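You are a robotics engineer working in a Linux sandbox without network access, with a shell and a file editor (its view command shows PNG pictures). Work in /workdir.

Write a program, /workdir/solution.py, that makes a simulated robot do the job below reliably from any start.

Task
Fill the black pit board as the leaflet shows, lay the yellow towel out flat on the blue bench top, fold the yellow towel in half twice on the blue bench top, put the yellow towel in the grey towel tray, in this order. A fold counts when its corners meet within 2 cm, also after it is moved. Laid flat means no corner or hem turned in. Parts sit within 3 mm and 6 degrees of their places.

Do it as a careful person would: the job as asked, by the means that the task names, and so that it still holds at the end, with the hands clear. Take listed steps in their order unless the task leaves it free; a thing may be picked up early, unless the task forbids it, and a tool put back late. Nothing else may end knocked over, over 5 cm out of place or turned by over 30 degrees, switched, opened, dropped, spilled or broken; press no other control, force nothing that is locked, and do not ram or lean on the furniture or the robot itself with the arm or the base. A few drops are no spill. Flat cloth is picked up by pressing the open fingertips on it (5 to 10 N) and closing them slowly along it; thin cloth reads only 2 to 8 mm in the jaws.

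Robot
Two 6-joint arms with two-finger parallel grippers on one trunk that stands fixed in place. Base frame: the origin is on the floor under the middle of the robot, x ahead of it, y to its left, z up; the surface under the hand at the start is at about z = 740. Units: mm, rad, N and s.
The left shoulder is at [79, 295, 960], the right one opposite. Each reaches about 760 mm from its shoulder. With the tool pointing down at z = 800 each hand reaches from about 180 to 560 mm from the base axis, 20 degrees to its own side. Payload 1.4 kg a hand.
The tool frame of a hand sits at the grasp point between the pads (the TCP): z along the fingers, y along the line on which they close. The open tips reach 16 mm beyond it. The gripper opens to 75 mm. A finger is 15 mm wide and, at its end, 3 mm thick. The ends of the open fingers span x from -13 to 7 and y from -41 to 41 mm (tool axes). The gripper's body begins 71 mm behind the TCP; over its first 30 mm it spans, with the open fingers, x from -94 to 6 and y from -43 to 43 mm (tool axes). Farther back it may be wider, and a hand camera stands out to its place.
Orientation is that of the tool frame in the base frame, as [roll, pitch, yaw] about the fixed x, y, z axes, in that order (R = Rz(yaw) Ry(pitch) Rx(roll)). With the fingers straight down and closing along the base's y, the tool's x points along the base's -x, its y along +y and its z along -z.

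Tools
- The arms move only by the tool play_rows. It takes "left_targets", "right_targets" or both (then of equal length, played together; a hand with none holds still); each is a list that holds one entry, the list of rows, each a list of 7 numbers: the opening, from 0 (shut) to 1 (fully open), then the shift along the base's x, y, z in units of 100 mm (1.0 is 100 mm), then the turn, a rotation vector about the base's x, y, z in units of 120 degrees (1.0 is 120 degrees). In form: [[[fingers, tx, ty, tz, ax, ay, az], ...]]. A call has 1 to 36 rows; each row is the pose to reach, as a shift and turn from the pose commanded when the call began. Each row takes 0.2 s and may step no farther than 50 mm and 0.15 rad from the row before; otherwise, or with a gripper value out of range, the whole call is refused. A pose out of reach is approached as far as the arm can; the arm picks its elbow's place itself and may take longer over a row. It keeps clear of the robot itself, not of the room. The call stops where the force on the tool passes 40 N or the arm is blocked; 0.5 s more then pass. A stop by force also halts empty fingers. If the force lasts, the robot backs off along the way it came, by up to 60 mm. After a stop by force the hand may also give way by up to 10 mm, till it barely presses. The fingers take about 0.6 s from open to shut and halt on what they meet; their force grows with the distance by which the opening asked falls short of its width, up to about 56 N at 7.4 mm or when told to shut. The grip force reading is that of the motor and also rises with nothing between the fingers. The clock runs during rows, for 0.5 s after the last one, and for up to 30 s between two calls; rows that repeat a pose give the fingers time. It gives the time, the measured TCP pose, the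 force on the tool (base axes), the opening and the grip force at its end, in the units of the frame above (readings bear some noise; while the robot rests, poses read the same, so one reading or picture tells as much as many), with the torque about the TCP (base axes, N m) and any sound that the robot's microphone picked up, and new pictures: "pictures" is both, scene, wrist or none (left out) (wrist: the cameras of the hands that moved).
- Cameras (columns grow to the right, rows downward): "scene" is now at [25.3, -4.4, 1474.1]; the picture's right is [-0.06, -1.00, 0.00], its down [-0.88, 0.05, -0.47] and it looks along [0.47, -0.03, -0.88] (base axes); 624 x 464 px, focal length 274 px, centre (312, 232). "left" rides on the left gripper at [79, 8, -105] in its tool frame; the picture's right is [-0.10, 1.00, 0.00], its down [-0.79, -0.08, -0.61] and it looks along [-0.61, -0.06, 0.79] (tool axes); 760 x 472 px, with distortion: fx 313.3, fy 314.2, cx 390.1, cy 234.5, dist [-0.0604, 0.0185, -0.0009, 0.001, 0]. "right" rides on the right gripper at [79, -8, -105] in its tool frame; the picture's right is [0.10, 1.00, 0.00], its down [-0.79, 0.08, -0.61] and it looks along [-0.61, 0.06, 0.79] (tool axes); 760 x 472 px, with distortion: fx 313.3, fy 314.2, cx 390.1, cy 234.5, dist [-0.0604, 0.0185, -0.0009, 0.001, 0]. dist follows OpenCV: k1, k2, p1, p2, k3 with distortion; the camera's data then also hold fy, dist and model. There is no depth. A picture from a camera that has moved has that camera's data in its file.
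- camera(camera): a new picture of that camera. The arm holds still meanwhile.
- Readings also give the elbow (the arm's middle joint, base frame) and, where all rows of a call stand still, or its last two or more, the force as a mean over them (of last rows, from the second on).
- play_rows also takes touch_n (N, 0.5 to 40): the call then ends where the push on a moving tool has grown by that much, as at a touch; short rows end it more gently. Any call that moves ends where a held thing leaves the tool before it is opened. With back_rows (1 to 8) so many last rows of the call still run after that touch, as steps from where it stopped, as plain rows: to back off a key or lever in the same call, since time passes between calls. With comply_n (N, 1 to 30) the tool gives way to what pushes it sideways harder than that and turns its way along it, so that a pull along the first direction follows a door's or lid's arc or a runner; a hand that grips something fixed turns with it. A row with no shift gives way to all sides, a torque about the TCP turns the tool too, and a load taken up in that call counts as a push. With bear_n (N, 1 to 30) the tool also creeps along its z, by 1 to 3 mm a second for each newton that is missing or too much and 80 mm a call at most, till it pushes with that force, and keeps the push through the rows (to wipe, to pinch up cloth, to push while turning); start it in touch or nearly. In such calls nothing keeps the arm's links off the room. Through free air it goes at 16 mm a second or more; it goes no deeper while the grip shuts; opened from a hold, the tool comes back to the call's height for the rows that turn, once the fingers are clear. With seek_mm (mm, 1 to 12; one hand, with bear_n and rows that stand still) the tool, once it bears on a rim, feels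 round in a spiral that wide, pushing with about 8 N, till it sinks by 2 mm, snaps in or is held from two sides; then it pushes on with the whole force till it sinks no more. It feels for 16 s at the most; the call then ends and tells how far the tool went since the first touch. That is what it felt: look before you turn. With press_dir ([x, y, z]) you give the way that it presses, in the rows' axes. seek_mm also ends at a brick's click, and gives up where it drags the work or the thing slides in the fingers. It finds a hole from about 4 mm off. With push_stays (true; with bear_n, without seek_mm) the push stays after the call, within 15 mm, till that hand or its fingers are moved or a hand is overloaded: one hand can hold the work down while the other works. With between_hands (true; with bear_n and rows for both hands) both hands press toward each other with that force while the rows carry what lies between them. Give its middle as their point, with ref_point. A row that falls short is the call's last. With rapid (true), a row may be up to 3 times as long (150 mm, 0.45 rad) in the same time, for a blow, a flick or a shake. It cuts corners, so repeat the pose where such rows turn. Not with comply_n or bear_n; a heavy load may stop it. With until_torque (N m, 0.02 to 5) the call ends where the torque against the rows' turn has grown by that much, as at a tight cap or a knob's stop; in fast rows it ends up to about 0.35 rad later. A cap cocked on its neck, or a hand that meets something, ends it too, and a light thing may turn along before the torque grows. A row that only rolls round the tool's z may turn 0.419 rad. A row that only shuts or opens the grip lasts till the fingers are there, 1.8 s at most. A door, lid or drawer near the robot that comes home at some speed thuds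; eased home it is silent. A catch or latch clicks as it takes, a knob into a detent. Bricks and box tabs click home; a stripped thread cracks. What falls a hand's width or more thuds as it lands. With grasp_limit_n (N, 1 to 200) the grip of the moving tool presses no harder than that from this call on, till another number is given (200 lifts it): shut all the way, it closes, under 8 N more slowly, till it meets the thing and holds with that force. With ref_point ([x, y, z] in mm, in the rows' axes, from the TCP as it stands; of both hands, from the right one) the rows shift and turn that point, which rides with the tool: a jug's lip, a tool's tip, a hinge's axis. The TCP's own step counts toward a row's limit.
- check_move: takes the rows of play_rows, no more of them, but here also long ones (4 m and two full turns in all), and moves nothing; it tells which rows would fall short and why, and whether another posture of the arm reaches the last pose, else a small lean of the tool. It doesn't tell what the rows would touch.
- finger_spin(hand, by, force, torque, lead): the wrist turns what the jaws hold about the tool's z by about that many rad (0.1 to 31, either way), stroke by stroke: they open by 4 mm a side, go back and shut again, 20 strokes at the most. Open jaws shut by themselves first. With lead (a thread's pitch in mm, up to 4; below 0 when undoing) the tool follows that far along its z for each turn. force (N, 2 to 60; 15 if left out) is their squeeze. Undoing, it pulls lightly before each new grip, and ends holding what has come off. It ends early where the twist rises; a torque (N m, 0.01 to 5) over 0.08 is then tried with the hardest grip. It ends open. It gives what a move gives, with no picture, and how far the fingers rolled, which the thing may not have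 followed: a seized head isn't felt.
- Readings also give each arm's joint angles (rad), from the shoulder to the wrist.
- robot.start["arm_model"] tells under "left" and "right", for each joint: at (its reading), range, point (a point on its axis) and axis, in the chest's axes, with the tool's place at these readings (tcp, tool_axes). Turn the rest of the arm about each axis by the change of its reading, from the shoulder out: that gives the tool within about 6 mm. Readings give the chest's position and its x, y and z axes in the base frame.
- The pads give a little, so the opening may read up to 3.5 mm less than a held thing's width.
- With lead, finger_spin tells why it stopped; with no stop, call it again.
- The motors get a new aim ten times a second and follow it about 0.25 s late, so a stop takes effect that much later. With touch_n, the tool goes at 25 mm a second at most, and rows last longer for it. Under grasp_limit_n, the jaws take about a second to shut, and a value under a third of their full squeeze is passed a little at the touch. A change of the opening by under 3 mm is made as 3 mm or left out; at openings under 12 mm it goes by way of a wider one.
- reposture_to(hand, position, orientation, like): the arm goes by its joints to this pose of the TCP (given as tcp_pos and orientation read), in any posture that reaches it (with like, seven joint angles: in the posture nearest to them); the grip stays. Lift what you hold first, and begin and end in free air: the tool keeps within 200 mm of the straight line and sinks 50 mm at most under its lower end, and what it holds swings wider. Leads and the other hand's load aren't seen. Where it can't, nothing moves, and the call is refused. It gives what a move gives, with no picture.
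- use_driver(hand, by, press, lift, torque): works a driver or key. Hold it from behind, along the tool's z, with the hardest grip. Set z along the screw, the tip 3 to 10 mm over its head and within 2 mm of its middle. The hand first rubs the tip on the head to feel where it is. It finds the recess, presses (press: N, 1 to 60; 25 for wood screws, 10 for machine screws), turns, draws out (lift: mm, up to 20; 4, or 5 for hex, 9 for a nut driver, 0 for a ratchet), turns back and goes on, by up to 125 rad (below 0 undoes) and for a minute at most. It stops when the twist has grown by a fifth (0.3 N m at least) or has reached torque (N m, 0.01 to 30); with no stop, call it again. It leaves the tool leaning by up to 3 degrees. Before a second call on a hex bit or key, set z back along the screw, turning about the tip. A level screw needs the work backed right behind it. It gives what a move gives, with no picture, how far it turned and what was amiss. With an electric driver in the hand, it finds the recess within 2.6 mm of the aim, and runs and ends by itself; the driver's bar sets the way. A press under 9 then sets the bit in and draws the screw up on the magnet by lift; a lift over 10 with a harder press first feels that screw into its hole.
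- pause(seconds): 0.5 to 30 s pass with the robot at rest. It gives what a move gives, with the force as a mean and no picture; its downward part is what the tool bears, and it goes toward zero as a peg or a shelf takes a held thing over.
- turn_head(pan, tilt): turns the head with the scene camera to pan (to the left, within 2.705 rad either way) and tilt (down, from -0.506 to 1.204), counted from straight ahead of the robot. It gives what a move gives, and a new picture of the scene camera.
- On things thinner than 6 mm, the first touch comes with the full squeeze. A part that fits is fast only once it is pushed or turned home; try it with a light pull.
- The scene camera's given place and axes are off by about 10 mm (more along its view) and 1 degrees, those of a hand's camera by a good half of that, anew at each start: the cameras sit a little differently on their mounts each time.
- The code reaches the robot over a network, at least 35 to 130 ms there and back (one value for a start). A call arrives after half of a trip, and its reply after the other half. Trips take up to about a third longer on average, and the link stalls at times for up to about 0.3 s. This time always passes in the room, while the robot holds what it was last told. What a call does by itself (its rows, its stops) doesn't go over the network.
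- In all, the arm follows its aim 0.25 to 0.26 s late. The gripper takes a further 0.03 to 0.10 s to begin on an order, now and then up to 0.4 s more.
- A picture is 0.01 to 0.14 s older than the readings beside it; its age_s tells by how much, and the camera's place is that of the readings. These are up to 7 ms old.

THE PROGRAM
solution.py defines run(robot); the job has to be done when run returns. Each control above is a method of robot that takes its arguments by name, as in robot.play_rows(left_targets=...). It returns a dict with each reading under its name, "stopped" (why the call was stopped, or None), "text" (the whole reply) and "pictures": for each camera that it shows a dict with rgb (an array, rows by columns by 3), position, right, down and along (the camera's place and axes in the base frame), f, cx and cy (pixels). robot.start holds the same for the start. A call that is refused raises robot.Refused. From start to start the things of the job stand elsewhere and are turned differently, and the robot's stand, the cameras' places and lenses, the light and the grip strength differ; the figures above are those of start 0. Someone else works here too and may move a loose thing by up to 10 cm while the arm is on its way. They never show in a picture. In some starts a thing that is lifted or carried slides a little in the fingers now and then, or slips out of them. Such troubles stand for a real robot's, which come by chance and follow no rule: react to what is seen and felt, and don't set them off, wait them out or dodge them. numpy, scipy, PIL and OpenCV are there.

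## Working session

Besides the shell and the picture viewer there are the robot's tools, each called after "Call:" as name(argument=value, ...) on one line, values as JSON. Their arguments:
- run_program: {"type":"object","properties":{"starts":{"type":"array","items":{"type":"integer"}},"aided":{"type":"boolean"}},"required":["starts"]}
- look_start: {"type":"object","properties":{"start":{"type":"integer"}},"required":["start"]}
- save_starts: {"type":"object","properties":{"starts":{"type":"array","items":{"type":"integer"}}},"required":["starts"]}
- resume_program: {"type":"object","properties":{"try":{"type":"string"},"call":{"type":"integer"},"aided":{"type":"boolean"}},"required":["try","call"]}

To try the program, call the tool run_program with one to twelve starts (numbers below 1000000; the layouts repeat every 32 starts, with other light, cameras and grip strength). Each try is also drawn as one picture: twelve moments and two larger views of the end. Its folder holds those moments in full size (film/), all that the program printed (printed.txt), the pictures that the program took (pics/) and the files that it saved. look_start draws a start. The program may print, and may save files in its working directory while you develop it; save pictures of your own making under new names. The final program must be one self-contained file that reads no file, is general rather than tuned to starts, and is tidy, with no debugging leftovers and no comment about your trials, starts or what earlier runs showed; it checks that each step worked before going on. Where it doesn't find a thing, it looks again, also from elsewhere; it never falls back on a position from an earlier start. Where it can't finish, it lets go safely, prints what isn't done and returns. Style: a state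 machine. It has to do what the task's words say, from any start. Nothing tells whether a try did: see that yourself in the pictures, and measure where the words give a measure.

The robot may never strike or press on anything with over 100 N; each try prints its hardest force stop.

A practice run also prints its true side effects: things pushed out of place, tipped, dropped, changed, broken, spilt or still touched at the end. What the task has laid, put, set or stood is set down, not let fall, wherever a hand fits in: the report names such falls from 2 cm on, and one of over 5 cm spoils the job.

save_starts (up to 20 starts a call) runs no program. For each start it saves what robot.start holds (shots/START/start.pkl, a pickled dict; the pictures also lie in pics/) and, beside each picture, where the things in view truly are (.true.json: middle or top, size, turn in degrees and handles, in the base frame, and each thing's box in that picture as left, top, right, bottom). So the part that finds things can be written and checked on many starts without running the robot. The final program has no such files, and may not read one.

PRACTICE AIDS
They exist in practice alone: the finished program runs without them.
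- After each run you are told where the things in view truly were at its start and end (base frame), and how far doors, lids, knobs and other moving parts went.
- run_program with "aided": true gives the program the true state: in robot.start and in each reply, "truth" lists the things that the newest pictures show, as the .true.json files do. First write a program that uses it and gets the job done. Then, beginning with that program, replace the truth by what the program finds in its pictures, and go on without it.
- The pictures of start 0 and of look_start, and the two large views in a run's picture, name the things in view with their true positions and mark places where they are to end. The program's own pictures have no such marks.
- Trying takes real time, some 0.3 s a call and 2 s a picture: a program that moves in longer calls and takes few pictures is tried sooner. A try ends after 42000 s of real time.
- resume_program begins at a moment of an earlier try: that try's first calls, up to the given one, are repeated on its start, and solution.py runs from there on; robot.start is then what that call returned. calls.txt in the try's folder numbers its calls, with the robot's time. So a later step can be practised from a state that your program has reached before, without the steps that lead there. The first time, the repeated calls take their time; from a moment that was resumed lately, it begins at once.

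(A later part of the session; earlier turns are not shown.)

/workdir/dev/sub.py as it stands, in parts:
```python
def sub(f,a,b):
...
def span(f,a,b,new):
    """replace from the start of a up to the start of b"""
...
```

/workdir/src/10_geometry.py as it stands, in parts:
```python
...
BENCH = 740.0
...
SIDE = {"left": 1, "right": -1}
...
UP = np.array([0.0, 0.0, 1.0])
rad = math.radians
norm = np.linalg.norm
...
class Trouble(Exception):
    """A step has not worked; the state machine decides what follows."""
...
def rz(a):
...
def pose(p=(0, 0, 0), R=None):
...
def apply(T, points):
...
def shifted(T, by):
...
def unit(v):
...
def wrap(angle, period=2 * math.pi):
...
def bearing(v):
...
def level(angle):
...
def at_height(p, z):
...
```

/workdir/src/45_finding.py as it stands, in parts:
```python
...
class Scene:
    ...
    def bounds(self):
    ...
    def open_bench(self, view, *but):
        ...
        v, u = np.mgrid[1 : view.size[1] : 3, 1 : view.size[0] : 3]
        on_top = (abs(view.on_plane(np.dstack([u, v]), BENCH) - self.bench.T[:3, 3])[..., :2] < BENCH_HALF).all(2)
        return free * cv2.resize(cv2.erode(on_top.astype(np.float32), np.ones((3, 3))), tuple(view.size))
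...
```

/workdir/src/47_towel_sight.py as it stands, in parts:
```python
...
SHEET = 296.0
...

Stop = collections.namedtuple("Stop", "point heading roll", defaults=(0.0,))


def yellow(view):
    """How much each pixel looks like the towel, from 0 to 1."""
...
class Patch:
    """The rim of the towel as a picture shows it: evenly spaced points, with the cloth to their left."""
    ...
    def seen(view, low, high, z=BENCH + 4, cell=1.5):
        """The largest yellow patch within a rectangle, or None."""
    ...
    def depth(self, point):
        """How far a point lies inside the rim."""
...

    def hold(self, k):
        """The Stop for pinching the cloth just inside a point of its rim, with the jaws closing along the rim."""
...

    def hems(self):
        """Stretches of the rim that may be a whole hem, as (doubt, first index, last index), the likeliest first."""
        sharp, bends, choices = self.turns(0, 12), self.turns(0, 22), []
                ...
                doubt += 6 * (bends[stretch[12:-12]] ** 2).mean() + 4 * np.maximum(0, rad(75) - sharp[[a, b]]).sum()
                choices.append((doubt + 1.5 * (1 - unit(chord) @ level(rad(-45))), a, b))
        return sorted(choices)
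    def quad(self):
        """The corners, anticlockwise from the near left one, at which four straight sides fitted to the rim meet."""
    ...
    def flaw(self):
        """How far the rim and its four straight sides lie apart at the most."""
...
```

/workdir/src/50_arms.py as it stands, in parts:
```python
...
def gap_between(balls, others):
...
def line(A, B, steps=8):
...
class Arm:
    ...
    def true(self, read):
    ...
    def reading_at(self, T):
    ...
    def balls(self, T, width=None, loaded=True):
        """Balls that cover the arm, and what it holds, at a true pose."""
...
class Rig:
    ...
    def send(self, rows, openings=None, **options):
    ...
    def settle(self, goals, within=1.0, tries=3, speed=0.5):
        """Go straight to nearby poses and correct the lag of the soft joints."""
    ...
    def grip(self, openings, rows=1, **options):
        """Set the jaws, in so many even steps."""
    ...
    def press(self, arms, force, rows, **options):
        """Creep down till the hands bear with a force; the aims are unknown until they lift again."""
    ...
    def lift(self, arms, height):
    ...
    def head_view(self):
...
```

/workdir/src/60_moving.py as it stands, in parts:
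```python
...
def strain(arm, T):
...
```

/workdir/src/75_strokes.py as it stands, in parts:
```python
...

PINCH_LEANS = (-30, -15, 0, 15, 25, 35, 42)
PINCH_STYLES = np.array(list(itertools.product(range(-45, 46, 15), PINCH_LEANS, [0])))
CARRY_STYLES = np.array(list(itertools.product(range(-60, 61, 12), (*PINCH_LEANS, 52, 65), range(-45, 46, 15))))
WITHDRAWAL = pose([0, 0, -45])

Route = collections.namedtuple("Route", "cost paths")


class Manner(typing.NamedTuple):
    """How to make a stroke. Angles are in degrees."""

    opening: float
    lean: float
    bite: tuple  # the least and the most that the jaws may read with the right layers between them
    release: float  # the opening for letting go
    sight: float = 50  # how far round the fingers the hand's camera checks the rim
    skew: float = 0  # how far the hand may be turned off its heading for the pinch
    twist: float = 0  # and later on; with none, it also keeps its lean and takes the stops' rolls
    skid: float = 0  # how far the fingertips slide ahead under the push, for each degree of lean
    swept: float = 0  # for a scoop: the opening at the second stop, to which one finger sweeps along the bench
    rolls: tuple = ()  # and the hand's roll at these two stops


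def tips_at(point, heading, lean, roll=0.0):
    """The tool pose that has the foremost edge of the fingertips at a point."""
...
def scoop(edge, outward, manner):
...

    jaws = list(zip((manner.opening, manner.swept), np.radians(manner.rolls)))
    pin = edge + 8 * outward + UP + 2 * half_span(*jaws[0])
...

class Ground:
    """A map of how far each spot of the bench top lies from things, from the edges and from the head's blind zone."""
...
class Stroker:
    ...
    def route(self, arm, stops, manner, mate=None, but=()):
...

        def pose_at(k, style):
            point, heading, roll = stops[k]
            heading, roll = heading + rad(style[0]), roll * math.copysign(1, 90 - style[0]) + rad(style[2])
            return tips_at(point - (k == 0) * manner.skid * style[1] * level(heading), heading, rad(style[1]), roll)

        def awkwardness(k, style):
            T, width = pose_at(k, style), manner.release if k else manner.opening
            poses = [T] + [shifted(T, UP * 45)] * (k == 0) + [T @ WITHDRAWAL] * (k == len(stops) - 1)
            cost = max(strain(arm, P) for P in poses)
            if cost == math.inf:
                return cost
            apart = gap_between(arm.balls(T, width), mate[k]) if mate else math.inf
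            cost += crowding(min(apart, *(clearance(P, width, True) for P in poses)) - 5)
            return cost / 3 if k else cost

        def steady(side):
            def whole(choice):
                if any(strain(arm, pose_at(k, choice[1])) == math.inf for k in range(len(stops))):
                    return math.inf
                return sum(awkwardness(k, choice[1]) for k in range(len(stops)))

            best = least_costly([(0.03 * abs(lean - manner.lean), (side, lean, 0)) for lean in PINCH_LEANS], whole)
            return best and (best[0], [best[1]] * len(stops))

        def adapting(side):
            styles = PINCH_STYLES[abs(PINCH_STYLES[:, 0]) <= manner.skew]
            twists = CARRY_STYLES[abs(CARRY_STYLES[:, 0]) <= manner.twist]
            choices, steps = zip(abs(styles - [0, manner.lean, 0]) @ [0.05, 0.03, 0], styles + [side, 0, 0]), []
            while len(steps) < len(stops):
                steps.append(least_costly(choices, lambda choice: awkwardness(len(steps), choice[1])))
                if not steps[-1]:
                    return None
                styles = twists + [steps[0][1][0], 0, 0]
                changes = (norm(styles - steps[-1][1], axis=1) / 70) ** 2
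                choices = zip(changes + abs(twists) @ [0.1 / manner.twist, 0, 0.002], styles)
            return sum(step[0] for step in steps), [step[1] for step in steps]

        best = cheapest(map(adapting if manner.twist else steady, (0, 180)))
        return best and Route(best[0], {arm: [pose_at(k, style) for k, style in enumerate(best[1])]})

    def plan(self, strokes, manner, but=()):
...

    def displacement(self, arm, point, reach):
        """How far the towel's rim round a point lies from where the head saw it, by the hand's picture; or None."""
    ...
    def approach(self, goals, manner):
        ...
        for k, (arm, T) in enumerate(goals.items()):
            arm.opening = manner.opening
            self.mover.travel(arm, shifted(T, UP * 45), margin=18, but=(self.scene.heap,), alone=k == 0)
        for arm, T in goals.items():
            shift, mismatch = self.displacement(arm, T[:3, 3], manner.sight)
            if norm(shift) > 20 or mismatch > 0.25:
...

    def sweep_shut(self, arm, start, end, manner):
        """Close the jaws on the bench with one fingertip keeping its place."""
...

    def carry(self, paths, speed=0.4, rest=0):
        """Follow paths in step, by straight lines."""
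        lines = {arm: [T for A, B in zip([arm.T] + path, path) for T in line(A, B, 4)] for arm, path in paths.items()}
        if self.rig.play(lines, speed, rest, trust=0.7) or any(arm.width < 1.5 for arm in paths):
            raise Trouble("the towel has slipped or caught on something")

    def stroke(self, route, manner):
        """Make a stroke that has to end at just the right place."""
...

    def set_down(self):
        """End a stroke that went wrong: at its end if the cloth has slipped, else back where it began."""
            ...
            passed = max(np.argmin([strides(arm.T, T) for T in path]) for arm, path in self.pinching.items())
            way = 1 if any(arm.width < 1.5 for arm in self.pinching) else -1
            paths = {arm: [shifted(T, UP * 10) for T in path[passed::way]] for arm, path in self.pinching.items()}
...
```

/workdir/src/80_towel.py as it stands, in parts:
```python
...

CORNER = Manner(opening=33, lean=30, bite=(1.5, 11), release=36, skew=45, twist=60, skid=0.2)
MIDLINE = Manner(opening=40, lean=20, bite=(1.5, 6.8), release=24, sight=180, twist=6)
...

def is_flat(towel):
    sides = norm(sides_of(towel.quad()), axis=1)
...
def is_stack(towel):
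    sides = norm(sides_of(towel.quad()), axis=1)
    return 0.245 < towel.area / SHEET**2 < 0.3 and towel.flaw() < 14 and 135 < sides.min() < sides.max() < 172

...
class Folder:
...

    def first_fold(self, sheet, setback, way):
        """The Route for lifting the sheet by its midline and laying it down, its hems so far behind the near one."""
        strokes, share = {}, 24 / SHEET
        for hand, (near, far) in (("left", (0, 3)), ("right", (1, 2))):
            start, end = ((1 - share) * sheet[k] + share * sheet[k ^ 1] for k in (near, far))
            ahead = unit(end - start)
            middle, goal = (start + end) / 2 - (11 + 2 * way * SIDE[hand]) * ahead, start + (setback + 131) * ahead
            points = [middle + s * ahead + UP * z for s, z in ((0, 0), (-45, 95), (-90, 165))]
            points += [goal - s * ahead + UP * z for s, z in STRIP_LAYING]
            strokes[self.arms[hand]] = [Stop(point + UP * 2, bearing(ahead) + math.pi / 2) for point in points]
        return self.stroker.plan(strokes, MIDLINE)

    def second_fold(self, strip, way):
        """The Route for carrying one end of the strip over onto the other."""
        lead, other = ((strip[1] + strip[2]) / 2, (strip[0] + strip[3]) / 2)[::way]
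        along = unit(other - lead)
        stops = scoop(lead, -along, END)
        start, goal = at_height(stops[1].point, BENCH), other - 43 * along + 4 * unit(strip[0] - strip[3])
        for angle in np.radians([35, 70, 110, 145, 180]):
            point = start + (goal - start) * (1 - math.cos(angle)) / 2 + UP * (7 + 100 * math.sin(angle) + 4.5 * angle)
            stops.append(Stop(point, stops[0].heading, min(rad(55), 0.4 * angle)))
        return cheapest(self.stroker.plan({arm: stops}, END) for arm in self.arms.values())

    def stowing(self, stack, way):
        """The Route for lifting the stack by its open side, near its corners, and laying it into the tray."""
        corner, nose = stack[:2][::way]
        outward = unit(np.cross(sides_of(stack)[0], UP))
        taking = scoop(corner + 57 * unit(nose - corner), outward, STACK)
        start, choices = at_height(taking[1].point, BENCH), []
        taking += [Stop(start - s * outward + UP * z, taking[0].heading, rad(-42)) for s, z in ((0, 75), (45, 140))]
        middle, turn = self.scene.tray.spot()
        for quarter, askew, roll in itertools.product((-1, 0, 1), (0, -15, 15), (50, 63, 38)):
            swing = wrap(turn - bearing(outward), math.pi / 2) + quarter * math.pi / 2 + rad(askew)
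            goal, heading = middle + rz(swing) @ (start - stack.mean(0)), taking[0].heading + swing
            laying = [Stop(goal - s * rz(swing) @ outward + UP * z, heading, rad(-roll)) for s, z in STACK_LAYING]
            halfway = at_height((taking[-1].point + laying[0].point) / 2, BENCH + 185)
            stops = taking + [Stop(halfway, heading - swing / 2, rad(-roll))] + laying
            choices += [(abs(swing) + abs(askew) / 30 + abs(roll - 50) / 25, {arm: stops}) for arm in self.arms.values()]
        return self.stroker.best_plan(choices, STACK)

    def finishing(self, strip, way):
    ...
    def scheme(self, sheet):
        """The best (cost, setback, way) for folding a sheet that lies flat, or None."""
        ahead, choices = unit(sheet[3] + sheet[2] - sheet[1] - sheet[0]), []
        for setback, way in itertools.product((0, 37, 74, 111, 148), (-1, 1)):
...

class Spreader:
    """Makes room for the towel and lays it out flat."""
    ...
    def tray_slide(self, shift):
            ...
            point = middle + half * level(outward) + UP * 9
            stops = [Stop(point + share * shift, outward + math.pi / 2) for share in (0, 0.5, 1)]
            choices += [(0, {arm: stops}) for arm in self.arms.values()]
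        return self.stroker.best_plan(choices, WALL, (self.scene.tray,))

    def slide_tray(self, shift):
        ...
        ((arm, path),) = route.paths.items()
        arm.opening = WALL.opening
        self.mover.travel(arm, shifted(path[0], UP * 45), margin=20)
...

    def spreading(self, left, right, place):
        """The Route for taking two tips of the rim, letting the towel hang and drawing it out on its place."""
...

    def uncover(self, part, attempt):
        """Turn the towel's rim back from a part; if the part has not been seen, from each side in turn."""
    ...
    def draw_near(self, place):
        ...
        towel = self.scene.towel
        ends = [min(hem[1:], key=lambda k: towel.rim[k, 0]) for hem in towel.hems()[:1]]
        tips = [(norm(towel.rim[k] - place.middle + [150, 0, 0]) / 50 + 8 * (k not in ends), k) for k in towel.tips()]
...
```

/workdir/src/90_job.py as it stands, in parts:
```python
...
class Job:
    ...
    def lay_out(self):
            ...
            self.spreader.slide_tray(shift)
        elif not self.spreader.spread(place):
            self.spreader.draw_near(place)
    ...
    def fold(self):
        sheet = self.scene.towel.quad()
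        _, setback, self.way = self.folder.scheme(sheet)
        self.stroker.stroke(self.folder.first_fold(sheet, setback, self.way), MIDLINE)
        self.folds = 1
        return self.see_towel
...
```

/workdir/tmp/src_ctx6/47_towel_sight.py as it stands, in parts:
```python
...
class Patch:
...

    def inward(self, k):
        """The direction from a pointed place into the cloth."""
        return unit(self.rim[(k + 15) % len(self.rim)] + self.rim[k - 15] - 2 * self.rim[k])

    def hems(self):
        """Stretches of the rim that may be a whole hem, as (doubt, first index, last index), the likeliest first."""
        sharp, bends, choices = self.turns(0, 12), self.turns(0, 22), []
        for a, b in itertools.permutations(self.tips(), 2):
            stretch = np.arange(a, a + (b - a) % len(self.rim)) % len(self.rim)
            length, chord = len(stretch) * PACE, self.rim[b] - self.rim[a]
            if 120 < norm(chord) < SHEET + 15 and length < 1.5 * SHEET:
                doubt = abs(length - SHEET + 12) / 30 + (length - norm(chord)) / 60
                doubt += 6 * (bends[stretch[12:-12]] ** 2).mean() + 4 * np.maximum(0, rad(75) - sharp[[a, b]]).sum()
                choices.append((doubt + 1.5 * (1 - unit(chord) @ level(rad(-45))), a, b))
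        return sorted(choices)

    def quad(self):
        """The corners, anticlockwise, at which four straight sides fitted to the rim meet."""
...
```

View /workdir/tmp/a.png

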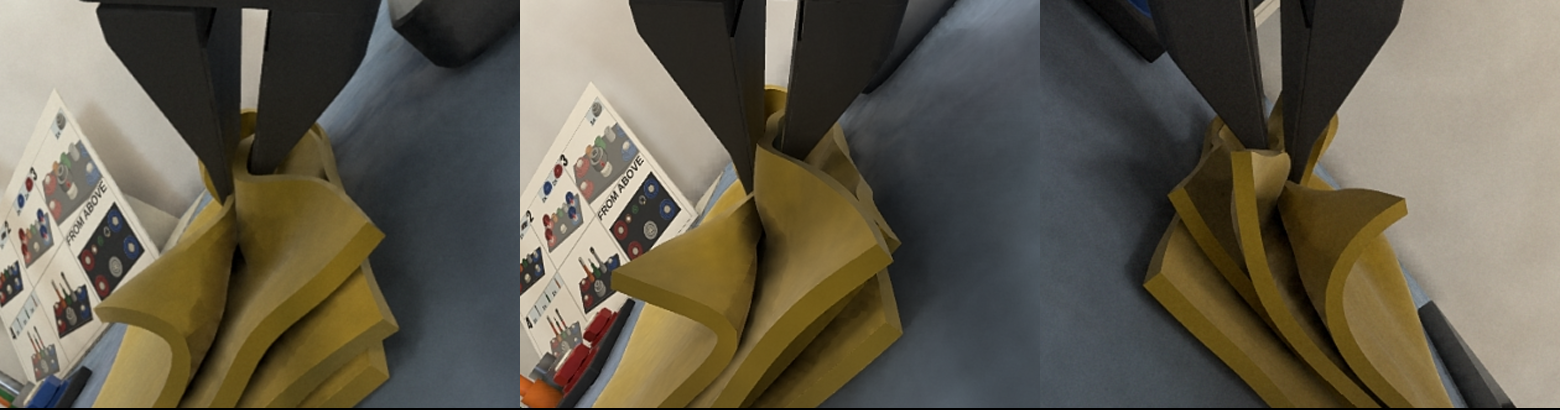

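```bash
cd /workdir
cp -r src tmp/src_ctx9; cat tmp/plan2.py dev/fake.py dev/sub.py | cut -c1-240; grep -n "def things" -A22 src/45_finding.py; grep -n "def find_towel" -A16 src/45_finding.py; grep -n "def obstacles" -A10 src/45_finding.py
```

```text
exec(open('/workdir/tmp/plan.py').read().split("if __name__")[0])
ims=[]
class Done(Exception): pass
for n in map(int,sys.argv[2:]):
    p,t,pk,T=max([h for k,h in H.items() if k%32==n],key=lambda h:h[2])
    if not pk: continue
    M=full(n);K=Stroker(M);F=Folder(K);P=Spreader(F);S=M.scene;t0=time.time();S.find_towel(View(p,T))
    place,shift=P.make_room();S.tray.T=shifted(S.tray.T,shift);got=[]
    def pinch(paths,m): got.append(paths);raise Done
    K.pinch=pinch;msg='';costs=[];_sp=P.spreading
    def sp(*a): r=_sp(*a);costs.append(r and round(r.cost,1));return r
    P.spreading=sp
    for f in (P.spread,P.draw_near):
        try: f(place);got.append({})
        except Done: pass
        except Trouble as e: got.append({});msg+=str(e)
    print(n,'%.0fs'%(time.time()-t0),place.middle[:2].astype(int),[round(h[0],1) for h in S.towel.hems()[:3]],costs,'|',*[brief(Route(0,g))[4:]+' |' for g in got],msg,flush=True)
    v=View(p,T);m=S.towel.middle;pl=Plan(v,m-170,m+170,BENCH+4,340/260);im=np.ascontiguousarray(pl.of(p['rgb'].astype(np.float32)).astype(np.uint8)[::-1,::-1,::-1])
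    px=lambda q:tuple(map(int,(259-(q[:2]-pl.low)/pl.cell)[::-1]))
    for g,col in zip(got,((0,0,255),(255,255,255))):
        for a,path in g.items():
            for y in (-18,18): cv2.line(im,px(apply(path[0],[6,y,16])),px(apply(path[0],[-6,y,16])),col,2)
    _,a,b=S.towel.hems()[0]
    for k in (a,b): cv2.circle(im,px(S.towel.rim[k]),3,(0,255,0),-1)
    cv2.putText(im,str(n),(2,254),0,.6,(255,255,255),1);ims.append(im)
sheet(ims,sys.argv[1],6,260,260)
"""offline planning world from the truth of a layout"""
import re
exec(open('/workdir/dev/lib.py').read())
def layout(s):
    T={}
    for f in sorted(glob.glob(f'/workdir/shots/{s}/pics/*.true.json')):
        for t in json.load(open(f))['things']: T[(t['name'],tuple(np.round(np.array(t.get('centre',[0]))/30)))]=t
    for run in glob.glob(f'/workdir/runs/007_start{s}'):
        for c,k,r,st in load(os.path.basename(run)):
            for t in r.get('truth',[]): T[(t['name'],tuple(np.round(np.array(t.get('centre',[0]))/30)))]=t
    return list(T.values())
class FakeRobot:
    Refused=ValueError
    def __init__(s,n): s.start=pickle.load(open(f'/workdir/shots/{n}/start.pkl','rb'))
def put(arm,T): arm.read=arm.aim=arm.reading_at(T);arm.angles=angles_for(arm.hand,arm.read)
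def world(n):
    rig=Rig(FakeRobot(n));S=Scene();M=Mover(rig,S);names={'socket':'wheel nut socket','valve tool':'green valve tool','paint marker':'orange paint marker','pressure tester':'tyre pressure tester'}
    L=layout(n);S.bench.T=pose([570,[t for t in L if "board" in t["name"]][0]["centre"][1]-260,740]);S.truth={t['name']:t for t in L}
    for t in L:
        nm=t['name']
        if nm=='blue bench top': S.bench.T=pose(t['top'])
        if nm=='black pit board': S.board.T=S.board.at(t['centre'],rad(t['yaw']))
        if nm=='grey towel tray': S.tray.T=S.tray.at(t['centre'],rad(t['yaw']))
        if nm=='leaflet': S.leaflet.T=S.leaflet.at(t['centre'],rad(t['yaw']+90))
        if nm=='yellow towel':
            c=np.array(t['corners']+t['own_corners']);m=at_height(c.mean(0),740);foot=(c-m)*[1,1,0]
            S.heap=Thing('towel',[Solid(np.vstack([foot,.5*foot+[0,0,65]]))]);S.heap.T=pose(m)
        for p in S.parts:
            if names.get(p.name,p.name)==nm and p.T is None and not any(q.T is not None and norm(q.middle()-t['centre'])<20 for q in S.parts):
                p.T=p.at(t['centre'],rad(t['yaw']+(90 if isinstance(p,Pen) else 0)));break
    if S.leaflet.T is None:
        far=apply(S.board.T,[[i*118,j*74,0] for i in(-1,1) for j in(-1,1)])[:,0].max();S.leaflet.T=S.leaflet.at([far+130,S.board.T[1,3]],0)
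    for h,a in rig.arms.items(): put(a,aside(h))
    return M
def sub(f,a,b):
    f='/workdir/'+f;s=open(f).read();assert s.count(a)==1,(f,s.count(a),a);open(f,'w').write(s.replace(a,b))
def span(f,a,b,new):
    """replace from the start of a up to the start of b"""
    f='/workdir/'+f;s=open(f).read();assert s.count(a)==1,(f,s.count(a),a);i=s.index(a);j=s.index(b,i+1) if b else len(s);open(f,'w').write(s[:i]+new+s[j:])
113:    def things(self, *but):
114-        """All that has been seen, as (solids, pose) pairs."""
115-        for part in self.seated():
116-            part.T = self.board.T @ part.seat
117-        known = [self.board, self.tray, self.leaflet, self.heap, *self.parts]
118-        return [(DECK, pose())] + [(t.solids, t.T) for t in known if t and t.T is not None and t not in but]
119-
120-    def obstacles(self, *but):
121-        walls = [] if self.bench.T is None else [(WALLS, self.bench.T)]
122-        things = [(TRAY_WALLS if solids is self.tray.solids else solids, T) for solids, T in self.things(*but)]
123-        return things + [(PLATFORM + HEAD_POLE, pose())] + walls
124-
125-    def covers(self, part):
126-        """Whether the towel lies on a part or against it."""
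127-        return self.towel and any(self.towel.depth(ball) > -ball[3] - 6 for ball in placed(part.T, part.balls))
128-
129-    def bounds(self):
130-        return self.bench.T[:2, 3] - BENCH_HALF, self.bench.T[:2, 3] + BENCH_HALF
131-
132-    def open_bench(self, view, *but):
133-        """The mask of the pixels that should show bare bench."""
134-        free = unhidden(view, view.things + self.things(*but))
135-        v, u = np.mgrid[1 : view.size[1] : 3, 1 : view.size[0] : 3]
194:    def find_towel(self, view):
195-        """Note the towel's rim, and where it is in the way as a heap."""
196-        self.towel, self.heap = Patch.seen(view, *self.bounds()), None
197-        if self.towel:
198-            feet, top = np.array_split(self.towel.rim - self.towel.middle, 24), UP * 65
199-            sectors = [np.vstack([foot, foot + UP * 6, 0.55 * foot + top, 0 * top, top]) for foot in feet]
200-            self.heap = Thing("towel", [Solid(sector) for sector in sectors])
201-            self.heap.T = pose(self.towel.middle)
202-
203-    def glimpse(self, view, parts):
204-        """Note the likeliest place of each part; a closer look has to confirm it."""
205-        for part in parts:
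206-            part.T = None
207-        free, taken = self.open_bench(view), []
208-        spots = [(*spot, part) for part in parts for spot in likely_spots(view, part, free, *self.bounds())]
209-        for score, T, part in sorted(spots, key=lambda spot: -spot[0]):
210-            balls = placed(T, part.balls)
120:    def obstacles(self, *but):
121-        walls = [] if self.bench.T is None else [(WALLS, self.bench.T)]
122-        things = [(TRAY_WALLS if solids is self.tray.solids else solids, T) for solids, T in self.things(*but)]
123-        return things + [(PLATFORM + HEAD_POLE, pose())] + walls
124-
125-    def covers(self, part):
126-        """Whether the towel lies on a part or against it."""
127-        return self.towel and any(self.towel.depth(ball) > -ball[3] - 6 for ball in placed(part.T, part.balls))
128-
129-    def bounds(self):
130-        return self.bench.T[:2, 3] - BENCH_HALF, self.bench.T[:2, 3] + BENCH_HALF
```

```bash
cd /workdir; cat > tmp/e1.py <<'P'
exec(open('/workdir/dev/sub.py').read())
f='src/47_towel_sight.py'
sub(f,'''Stop = collections.namedtuple("Stop", "point heading roll", defaults=(0.0,))


''','\n')
span(f,'    def hold(self, k):','    def hems(self)','''    def inward(self, k):
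        """The direction from a point of the rim into the cloth."""
        return unit(np.cross(UP, self.rim[(k + 11) % len(self.rim)] - self.rim[k - 11]))

    def corner(self, guess, turn):
        """The square corner near a guess that has a side along a direction, or None."""
        axes = rz(turn).T[:2]
        runs = abs(unit(np.roll(self.rim, -3, 0) - np.roll(self.rim, 3, 0)) @ axes.T) > 0.85
        for reach in (75, 50):
            near = norm(self.rim - guess, axis=1) < reach
            sides = [(self.rim[near & runs[:, 1 - k]] - guess) @ axes[k] for k in (0, 1)]
            if min(map(len, sides)) < 8:
                return None
            guess = guess + [np.median(side) for side in sides] @ axes
        return guess if self.depth(guess) > -12 else None

''')
sub(f,'''    def hems(self):
        """Stretches of the rim that may be a whole hem, as (doubt, first index, last index), the likeliest first."""''','''    def hems(self, facing):
        """Stretches of the rim that may be a whole hem, as (doubt, first index, last index), the likeliest first.

        Those whose outer side faces in the given direction are preferred.
        """''')
sub(f,'unit(chord) @ level(rad(-45))','unit(chord) @ level(facing + math.pi / 2)')

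f='src/75_strokes.py'
span(f,'PINCH_LEANS =','def tips_at','''PINCH_LEANS = (-30, -15, 0, 15, 25, 35, 42)
CARRY_STYLES = np.array(list(itertools.product(range(-60, 61, 12), (*PINCH_LEANS, 52, 65), range(-45, 46, 15))))
WITHDRAWAL = pose([0, 0, -45])
EMPTY = 1.0  # jaws that read less than this hold nothing

Stop = collections.namedtuple("Stop", "point heading roll", defaults=(0.0,))
Route = collections.namedtuple("Route", "cost paths")


class Manner(typing.NamedTuple):
    """How to make a stroke. Between its first two stops the jaws close on the bench. Angles are in degrees."""

    openings: tuple  # at these two stops
    rolls: tuple  # likewise
    lean: float
    bite: tuple  # the least and the most that the jaws may read with the right layers between them
    release: float  # the opening for letting go
    twist: float = 0  # how far the hand may turn off its heading once it holds; with none, it also keeps its lean


''')
sub(f,'zip((manner.opening, manner.swept), np.radians','zip(manner.openings, np.radians')
span(f,'        def pose_at(k, style):','    def displacement(','''        def pose_at(k, style):
            point, heading, roll = stops[k]
            roll = roll * math.copysign(1, 90 - style[0]) + rad(style[2])
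            return tips_at(point, heading + rad(style[0]), rad(style[1]), roll)

        def awkwardness(style, first, last):
            cost = 0.0
            if any(strain(arm, pose_at(k, style)) == math.inf for k in range(first, last + 1)):
                return math.inf
            for k in range(first, last + 1):
                T, width = pose_at(k, style), manner.release if k else manner.openings[0]
                poses = [T] + [shifted(T, UP * 45)] * (k == 0) + [T @ WITHDRAWAL] * (k == len(stops) - 1)
                apart = gap_between(arm.balls(T, width), mate[k]) if mate else math.inf
                room = min(apart, *(clearance(P, width, True) for P in poses))
                cost += (max(strain(arm, P) for P in poses) + crowding(room - 5)) / (3 if k else 1)
            return cost

        def styles_for(side):
            fixed = 2 if manner.twist else len(stops)
            leans = [(0.03 * abs(lean - manner.lean), np.array([side, lean, 0])) for lean in PINCH_LEANS]
            best = least_costly(leans, lambda choice: awkwardness(choice[1], 0, fixed - 1))
            if not best:
                return None
            cost, styles = best[0], [best[1]] * fixed
            options = CARRY_STYLES[abs(CARRY_STYLES[:, 0]) <= manner.twist] + [side, 0, 0]
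            for k in range(fixed, len(stops)):
                changes = (norm(options - styles[-1], axis=1) / 70) ** 2
                twists = (norm(options - styles[0], axis=1) / 55) ** 2 * (k / len(stops)) ** 4
                best = least_costly(zip(changes + twists, options), lambda choice: awkwardness(choice[1], k, k))
                if not best:
                    return None
                cost, styles = cost + best[0], styles + [best[1]]
            return cost, styles

        best = cheapest(map(styles_for, (0, 180)))
        return best and Route(best[0], {arm: [pose_at(k, style) for k, style in enumerate(best[1])]})

    def plan(self, strokes, manner, but=()):
        """The cheapest Route for one or two arms, each with some (cost, stops) to choose from; or None."""
        whole, mate = Route(0.0, {}), None
        for arm, choices in strokes.items():
            best = None
            for cost, stops in sorted(choices, key=lambda choice: choice[0]):
                route = (not best or cost < best.cost) and self.route(arm, stops, manner, mate, but)
                best = cheapest([best, route and Route(cost + route.cost, route.paths)])
            if not best:
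                return None
            whole = Route(whole.cost + best.cost, whole.paths | best.paths)
            mate = [arm.balls(T, manner.openings[0]) for T in best.paths[arm]]
        return whole

    def solo(self, choices, manner, but=()):
        """The cheapest Route for either arm alone, or None."""
        return cheapest(self.plan({arm: choices}, manner, but) for arm in self.arms.values())

''')
sub(f,'    def displacement(self, arm, point, reach):','    def displacement(self, arm, point, reach=60):')
sub(f,'arm.opening = manner.opening\n','arm.opening = manner.openings[0]\n')
sub(f,'T[:3, 3], manner.sight)','T[:3, 3])')
span(f,'    def sweep_shut(','    def carry(','''    def sweep_shut(self, paths, manner):
        """Close the jaws on the bench from the first pose of each path to the second, and then shut them."""
        rows = {}
        for arm, (start, end, *_) in paths.items():
            lag = arm.true(arm.aim)[:3, 3] - start[:3, 3]
            rows[arm] = [arm.reading_at(shifted(T, lag)) for T in line(start, end, 7)]
            arm.opening = manner.openings[1]
        widths = np.linspace(*manner.openings, 8)[1:]
        self.rig.send(rows, {arm: widths for arm in paths}, bear_n=5, press_dir=[0, 0, -1])
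        self.rig.grip({arm: 0 for arm in paths}, bear_n=5, press_dir=[0, 0, -1])

    def pinch(self, route, manner):
        """Take the towel at the start of a Route and raise it a little; gives the rest of its paths."""
        if not route:
            raise Trouble("the towel is out of reach")
        paths = route.paths
        self.approach({arm: path[0] for arm, path in paths.items()}, manner)
        self.pinching = paths
        self.rig.press(paths, 5, 5)
        self.sweep_shut(paths, manner)
        self.rig.lift(paths, 35)
        if not all(manner.bite[0] < arm.width < manner.bite[1] for arm in paths):
            self.release(manner.openings[0])
            raise Trouble("a pinch has not taken the layers it should")
        return part_of(paths, 2)

''')
sub(f,'any(arm.width < 1.5 for arm in paths)','any(arm.width < EMPTY for arm in paths)')
sub(f,'any(arm.width < 1.5 for arm in self.pinching)','any(arm.width < EMPTY for arm in self.pinching)')
span(f,'    def stroke(self','    def set_down(','''    def lay(self, paths, manner):
        """Carry the cloth to just the place where the paths end, and let it go."""
        self.carry(paths)
        self.rig.settle({arm: path[-1] for arm, path in paths.items()}, tries=1, speed=0.3)
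        self.release(manner.release)

    def stroke(self, route, manner):
        self.lay(self.pinch(route, manner), manner)

''')
sub(f,'class Ground:','''def part_of(paths, first, last=None):
    return {arm: path[first:last] for arm, path in paths.items()}


class Ground:''')

f='src/80_towel.py'
span(f,'CORNER = Manner','Place = ','''CORNER = Manner(openings=(44, 8), rolls=(9, 9), lean=22, bite=(EMPTY, 11), release=30, twist=60)
HEM = Manner(openings=(44, 8), rolls=(9, 9), lean=12, bite=(EMPTY, 6.8), release=26)
END = Manner(openings=(44, 8), rolls=(9, 9), lean=25, bite=(5.2, 12), release=26)
STACK = Manner(openings=(56, 16), rolls=(15, 32), lean=15, bite=(6.5, 20), release=34)
WALL = Manner(openings=(36, 36), rolls=(0, 0), lean=10, bite=(0.8, 8), release=24, twist=6)

# Paths of the fingertips on which hanging cloth is laid without tucking under, as (distance, height): the distance
# counts from where the held hem is to lie, towards the rest of the cloth.
SHEET_LAYING = ((365, 298), (312, 272), (222, 200), (112, 95), (50, 32), (28, 14))
FOLD_LAYING = ((-45, 298), (-5, 268), (75, 195), (125, 138), (100, 100), (56, 62), (35, 26), (33, 16))
FOLD_ROLLS = (0, 0, 0, 0, -15, -32, -40, -40)
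STACK_LAYING = ((125, 175), (92, 139), (42, 99), (8, 54), (0, 28))
SQUEEZE = 1.5
INSET, SIDESTEP = 15, 5

''')
sub(f,'0.245 < towel.area / SHEET**2 < 0.3 and towel.flaw() < 14','0.23 < towel.area / SHEET**2 < 0.31 and towel.flaw() < 15')
span(f,'    def first_fold(','    def second_fold(','''    def first_fold(self, sheet, setback, way):
        """The Route for letting the sheet hang by its near hem and laying it down double, so far behind that hem."""
        left = unit(sheet[0] - sheet[1])
        ahead, strokes = np.cross(left, UP), {}
        for hand, corner in zip(("left", "right"), sheet):
            stops = scoop(corner - INSET * SIDE[hand] * left, -ahead, HEM)
            goal = (sheet[0] + sheet[1]) / 2 + setback * ahead + (SHEET / 2 - INSET) * SIDE[hand] * left
            stops += [Stop(stops[1].point + UP * z, stops[0].heading) for z in (110, 220)]
            for (s, z), roll in zip(FOLD_LAYING, FOLD_ROLLS):
                stops.append(Stop(goal + s * ahead + UP * z, stops[0].heading, rad(roll)))
            strokes[self.arms[hand]] = [(0, stops)]
        return self.stroker.plan(strokes, HEM)

    def fold(self, way, setback):
        """Make the first fold. When the lower half lies, the head sees where the held corners have to go."""
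        towel, stroker = self.scene.towel, self.stroker
        sheet = towel.quad()
        turn = bearing(sheet[0] - sheet[1]) - math.pi / 2
        corners = [towel.corner(corner, turn) for corner in sheet[:2]]
        paths = stroker.pinch(self.first_fold(sheet if any(c is None for c in corners) else corners, setback, way), HEM)
        planned = square((sheet[0] + sheet[1]) / 2 + (setback + SHEET / 2) * level(turn), turn)[:2]
        for attempt in range(3):
            stroker.carry(part_of(paths, 2 * bool(attempt), 3), 0.6, rest=2)
            stroker.carry(part_of(paths, 3, 6), 0.5)
            laid = Patch.seen(stroker.rig.head_view(), *self.scene.bounds())
            corners = [laid and laid.corner(corner, turn) for corner in planned]
            if all(c is not None for c in corners) and abs(norm(corners[0] - corners[1]) - SHEET) < 10:
                break
        else:
            raise Trouble("the towel's lower half does not lie straight")
        step = way * SIDESTEP * level(turn + math.pi / 2)
        closing = {}
        for (arm, path), corner in zip(part_of(paths, 6).items(), corners):
            hand = arm.hand
            goal = corner + step + way * SIDE[hand] * SIDESTEP * level(turn)
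            nominal = apply(path[-1], [0, 0, 0]) * 0 + self.nominal[hand]
            closing[arm] = [shifted(T, goal - nominal) for T in path]
        stroker.lay(closing, HEM)

''')
open('/workdir/tmp/x','w')
P
python tmp/e1.py; echo ok
```

```text
ok
```

```bash
cd /workdir; cat > tmp/e2.py <<'P'
exec(open('/workdir/dev/sub.py').read())
f='src/80_towel.py'
span(f,'    def first_fold(','    def second_fold(','''    def first_fold(self, hem, goal):
        """The Route for letting the sheet hang by the ends of its near hem, and laying it down double up to a goal."""
        left = unit(hem[0] - hem[1])
        ahead, strokes = np.cross(left, UP), {}
        for hand, corner, end in zip(("left", "right"), hem, goal):
            inset = -INSET * SIDE[hand] * left
            stops = scoop(corner + inset, -ahead, HEM)
            stops += [Stop(stops[1].point + UP * z, stops[0].heading) for z in (110, 220)]
            for (s, z), roll in zip(FOLD_LAYING, FOLD_ROLLS):
                stops.append(Stop(end + inset + s * ahead + UP * z, stops[0].heading, rad(roll)))
            strokes[self.arms[hand]] = [(0, stops)]
        return self.stroker.plan(strokes, HEM)

    def see_corners(self, towel, guesses):
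        """The ends of the towel's near hem, if they lie square and a hem's length apart; else None."""
        ends = [towel and towel.corner(guess, bearing(guesses[0] - guesses[1])) for guess in guesses]
        found = all(end is not None for end in ends) and -20 < norm(ends[0] - ends[1]) - SHEET < 10
        return np.array(ends) if found else None

    def fold(self, setback, way):
        """Make the first fold. Once its lower half lies, the head sees where the held corners have to go.

        These are set a little aside, to make up for the outer layer's longer way round the second fold.
        """
        stroker, sheet = self.stroker, self.scene.towel.quad()
        hem, goal = self.see_corners(self.scene.towel, sheet[:2]), strip_of(sheet, setback)[:2]
        paths = stroker.pinch(self.first_fold(sheet[:2] if hem is None else hem, goal), HEM)
        for attempt in range(3):
            stroker.carry(part_of(paths, 2 if attempt else 0, 3), 0.6, rest=2)
            stroker.carry(part_of(paths, 3, 6), 0.5)
            lower = self.see_corners(Patch.seen(stroker.rig.head_view(), *self.scene.bounds()), goal)
            if lower is not None:
                left = unit(lower[0] - lower[1])
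                shifts = lower - goal + way * SIDESTEP * (left + np.outer([1, -1], np.cross(left, UP)))
                closing = {arm: [shifted(T, d) for T in paths[arm][6:]] for arm, d in zip(paths, shifts)}
                return stroker.lay(closing, HEM)
        raise Trouble("the towel's lower half does not lie straight")

''')
sub(f,'def is_flat(','''def strip_of(sheet, setback):
    """The corners of the strip that a sheet gives, when its hems come to lie so far behind the near one."""
    left = unit(sheet[0] - sheet[1])
    ahead = np.cross(left, UP)
    hems = (sheet[0] + sheet[1]) / 2 + setback * ahead
    return hems + SHEET / 2 * np.array([left, -left, ahead - left, ahead + left])


def is_flat(''')
sub(f,'return cheapest(self.stroker.plan({arm: stops}, END) for arm in self.arms.values())','return self.stroker.solo([(0, stops)], END)')
sub(f,'''choices += [(abs(swing) + abs(askew) / 30 + abs(roll - 50) / 25, {arm: stops}) for arm in self.arms.values()]
        return self.stroker.best_plan(choices, STACK)''','''choices.append((abs(swing) + abs(askew) / 30 + abs(roll - 50) / 25, stops))
        return self.stroker.solo(choices, STACK)''')
span(f,'        ahead, choices = unit(sheet[3]','class Spreader','''        choices = []
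        for setback, way in itertools.product((0, 37, 74, 111, 148), (-1, 1)):
            choices.append((abs(strip_of(sheet, setback)[:2, 0].mean() - 340) / 80 + 0.3 * (way > 0), setback, way))

        def effort(choice):
            strip = strip_of(sheet, choice[1])
            later = self.finishing(strip, choice[2])
            first = later < math.inf and self.first_fold(sheet[:2], strip[:2])
            return (first.cost + later) / 3 if first else math.inf

        return least_costly(choices, effort)


''')
sub(f,'''            stops = [Stop(point + share * shift, outward + math.pi / 2) for share in (0, 0.5, 1)]
            choices += [(0, {arm: stops}) for arm in self.arms.values()]
        return self.stroker.best_plan(choices, WALL, (self.scene.tray,))''','''            choices.append((0, [Stop(point + share * shift, outward + math.pi / 2) for share in (0, 0, 0.5, 1)]))
        return self.stroker.solo(choices, WALL, (self.scene.tray,))''')
sub(f,'arm.opening = WALL.opening','arm.opening = WALL.openings[0]')
span(f,'    def spreading(','    def uncover(','''    def holds(self, k, natural=0):
        """Ways of taking a tip of the rim, as (cost, two stops): squeezed between its hems, or scooped up from a side."""
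        tip, inward = self.scene.towel.rim[k], self.scene.towel.inward(k)
        holds = [(SQUEEZE, [Stop(tip + 13 * inward + UP * 2, bearing(inward))] * 2)]
        for angle in (-45, -22, 0, 22, 45):
            outward = rz(rad(angle)) @ -inward
            stops = scoop(tip + 19 * inward + 14 / math.cos(rad(45 - abs(angle))) * outward, outward, CORNER)
            if self.scene.towel.depth(stops[1].point) > 4:
                holds.append((abs(angle - natural) / 45, stops))
        return holds

    def spreading(self, first, last, hands, place):
        """The Route for taking the ends of a hem with these hands, letting the towel hang and drawing it out."""
        towel, ahead, strokes = self.scene.towel, level(place.turn), {}
        laying = [place.middle + (s - SHEET / 2) * ahead + UP * z for s, z in SHEET_LAYING]
        halfway = at_height((towel.rim[first] + towel.rim[last] + 2 * laying[0]) / 4, BENCH + 230)
        for hand, k, other, sense in zip(hands, (first, last), (last, first), (1, -1)):
            chord, hem = towel.rim[other] - towel.rim[k], bearing(towel.inward(k)) - sense * math.pi / 4
            across = level(place.turn - SIDE[hand] * math.pi / 2)
            swing = wrap(bearing(across) - bearing(chord))
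            if abs(swing) > rad(125):
                return None
            spin, strokes[self.arms[hand]] = swing + wrap(bearing(chord) - hem), []
            for cost, stops in self.holds(k, 45 * sense):
                (point, heading, _), final = stops[1], stops[1].heading + spin
                half, roll = SHEET / 2 - 2 - (point - towel.rim[k]) @ level(hem), level(final + math.pi / 2) @ ahead / 2
                slack = (SHEET - norm(chord)) / 4 + 8
                stops += [Stop(point + UP * 110, heading)]
                stops += [Stop(halfway - (half - slack) * rz(-swing / 2) @ across, final - spin / 2, roll / 2)]
                stops += [Stop(middle - half * across, final, roll) for middle in laying]
                strokes[self.arms[hand]].append((cost + abs(swing) / 2, stops))
        return self.stroker.plan(strokes, CORNER)

    def spread(self, place, facing):
        """Lay the towel out by two corners of a hem; tells whether any were within reach."""
        hems = self.scene.towel.hems(facing)
        for _, a, b in [hem for hem in hems[:4] if hem[0] < hems[0][0] + 1.5]:
            route = cheapest(self.spreading(a, b, hands, place) for hands in itertools.permutations(SIDE))
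            if route:
                paths = self.stroker.pinch(route, CORNER)
                self.stroker.carry(part_of(paths, 0, 3), 0.6, rest=2)
                self.stroker.carry(part_of(paths, 3), 0.5)
                self.stroker.release(CORNER.release)
                return True
        return False

    def drag(self, pulls):
        """Pull the towel in the best of some ways, each given as (cost, index on the rim, point to pull it to)."""
        towel, choices = self.scene.towel, []
        for cost, k, goal in pulls:
            pull = unit(goal - towel.rim[k])
            spin = np.clip(wrap(bearing(-pull) - bearing(towel.inward(k))), -1, 1) * (towel.depth(goal) < 0)
            for extra, stops in self.holds(k):
                start, heading, _ = stops[1]
                points = [start + UP * 45, (start + goal) / 2 + UP * 55, goal - 35 * pull + UP * 22, goal + UP * 14]
                stops += [Stop(point, heading + share * spin) for point, share in zip(points, (0, 0.6, 1, 1))]
                choices.append((cost + extra, stops))
        self.stroker.carry(self.stroker.pinch(self.stroker.solo(choices, CORNER), CORNER), 0.5)
        self.stroker.release(CORNER.release)

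''')
sub(f,'towel.hems()[:1]]','towel.hems(USUAL_FACING)[:1]]')
sub(f,'SQUEEZE = 1.5\n','SQUEEZE = 1.5\nUSUAL_FACING = rad(-135)\n')
f='src/90_job.py'
sub(f,'self.spreader.spread(place)','self.spreader.spread(place, USUAL_FACING)')
sub(f,'''        sheet = self.scene.towel.quad()
        _, setback, self.way = self.folder.scheme(sheet)
        self.stroker.stroke(self.folder.first_fold(sheet, setback, self.way), MIDLINE)
''','''        _, setback, self.way = self.folder.scheme(self.scene.towel.quad())
        self.folder.fold(setback, self.way)
''')
P
python tmp/e2.py; cat tmp/plan.py | cut -c1-260; sed -n 1,12p src/47_towel_sight.py
```

```text
exec(open('/workdir/dev/fake.py').read())
H=pickle.load(open('/workdir/tmp/heaps.pkl','rb'))
def full(n):
    M=world(n);S=M.scene;used=[]
    for p in S.parts:
        s=[q for q in p.seats if not any(norm(q-u)<1 for u in used)][0];used.append(s);p.seat=pose(s)
    if S.tray.T is None: S.tray.T=S.tray.at({13:[600,-480],29:[560,-480],9:[640,-280],20:[705,-289]}[n],0)
    p,t,pk,T=max([h for k,h in H.items() if k%32==n],key=lambda h:h[2]);S.find_towel(View(p,T))
    S.towel.rim+= [*(np.array(t['own_corners'][1][:2])-S.towel.rim[cdist(S.towel.rim[:,:2],[t['own_corners'][1][:2]]).argmin(),:2]),0]
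    return M
def style(T):
    h=bearing(np.cross(T[:3,1],UP));return round(math.degrees(h)),round(math.degrees(math.asin(T[:3,2]@level(h)))),round(math.degrees(math.asin(T[2,1])))
def brief(r): return r and '%.1f '%r.cost+' '.join(a.hand[0]+str(style(P[0]))+str(style(P[-1])) for a,P in r.paths.items()).replace(', ',',')
if __name__=='__main__':
  for n in map(int,sys.argv[1:] or range(32)):
    M=full(n);F=Folder(Stroker(M));P=Spreader(F);t0=time.time()
    try: place,shift=P.make_room()
    except Trouble as e: print(n,e,'%.0fs'%(time.time()-t0));continue
    M.scene.tray.T=shifted(M.scene.tray.T,shift);t1=time.time()-t0
    q=square(place.middle,place.turn);c,sb,way=F.scheme(q);ahead=level(place.turn);strip=q[[0,1,1,0]]+np.outer([0,0,150,150],ahead)+sb*ahead
    stack=np.where(np.array([1,0,0,1])[:,None]==(way>0),strip,(strip+strip[[1,0,3,2]])/2)
    _,a,b=M.scene.towel.hems()[0];s=P.spreading(a,b,place)
    print(n,'%.0fs'%t1,place.middle[:2].astype(int),round(math.degrees(place.turn)),shift[:2].astype(int) if shift.any() else '',sb,way,'|1: %.1f'%F.first_fold(q,sb,way).cost,'|2:',brief(F.second_fold(strip,way)),'|3:',brief(F.stowing(stack,way)),'|s',s and '%
# ---------------------------------------------------------------- seeing the towel

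SHEET = 296.0
PACE = 2.0


def yellow(view):
    """How much each pixel looks like the towel, from 0 to 1."""
    red, blue = view.tones[..., 1], view.tones[..., 2]
    return np.clip((-blue - 0.15) / 0.5, 0, 1) * (red > -0.15) * (red < 0.2 - 0.3 * blue)
```

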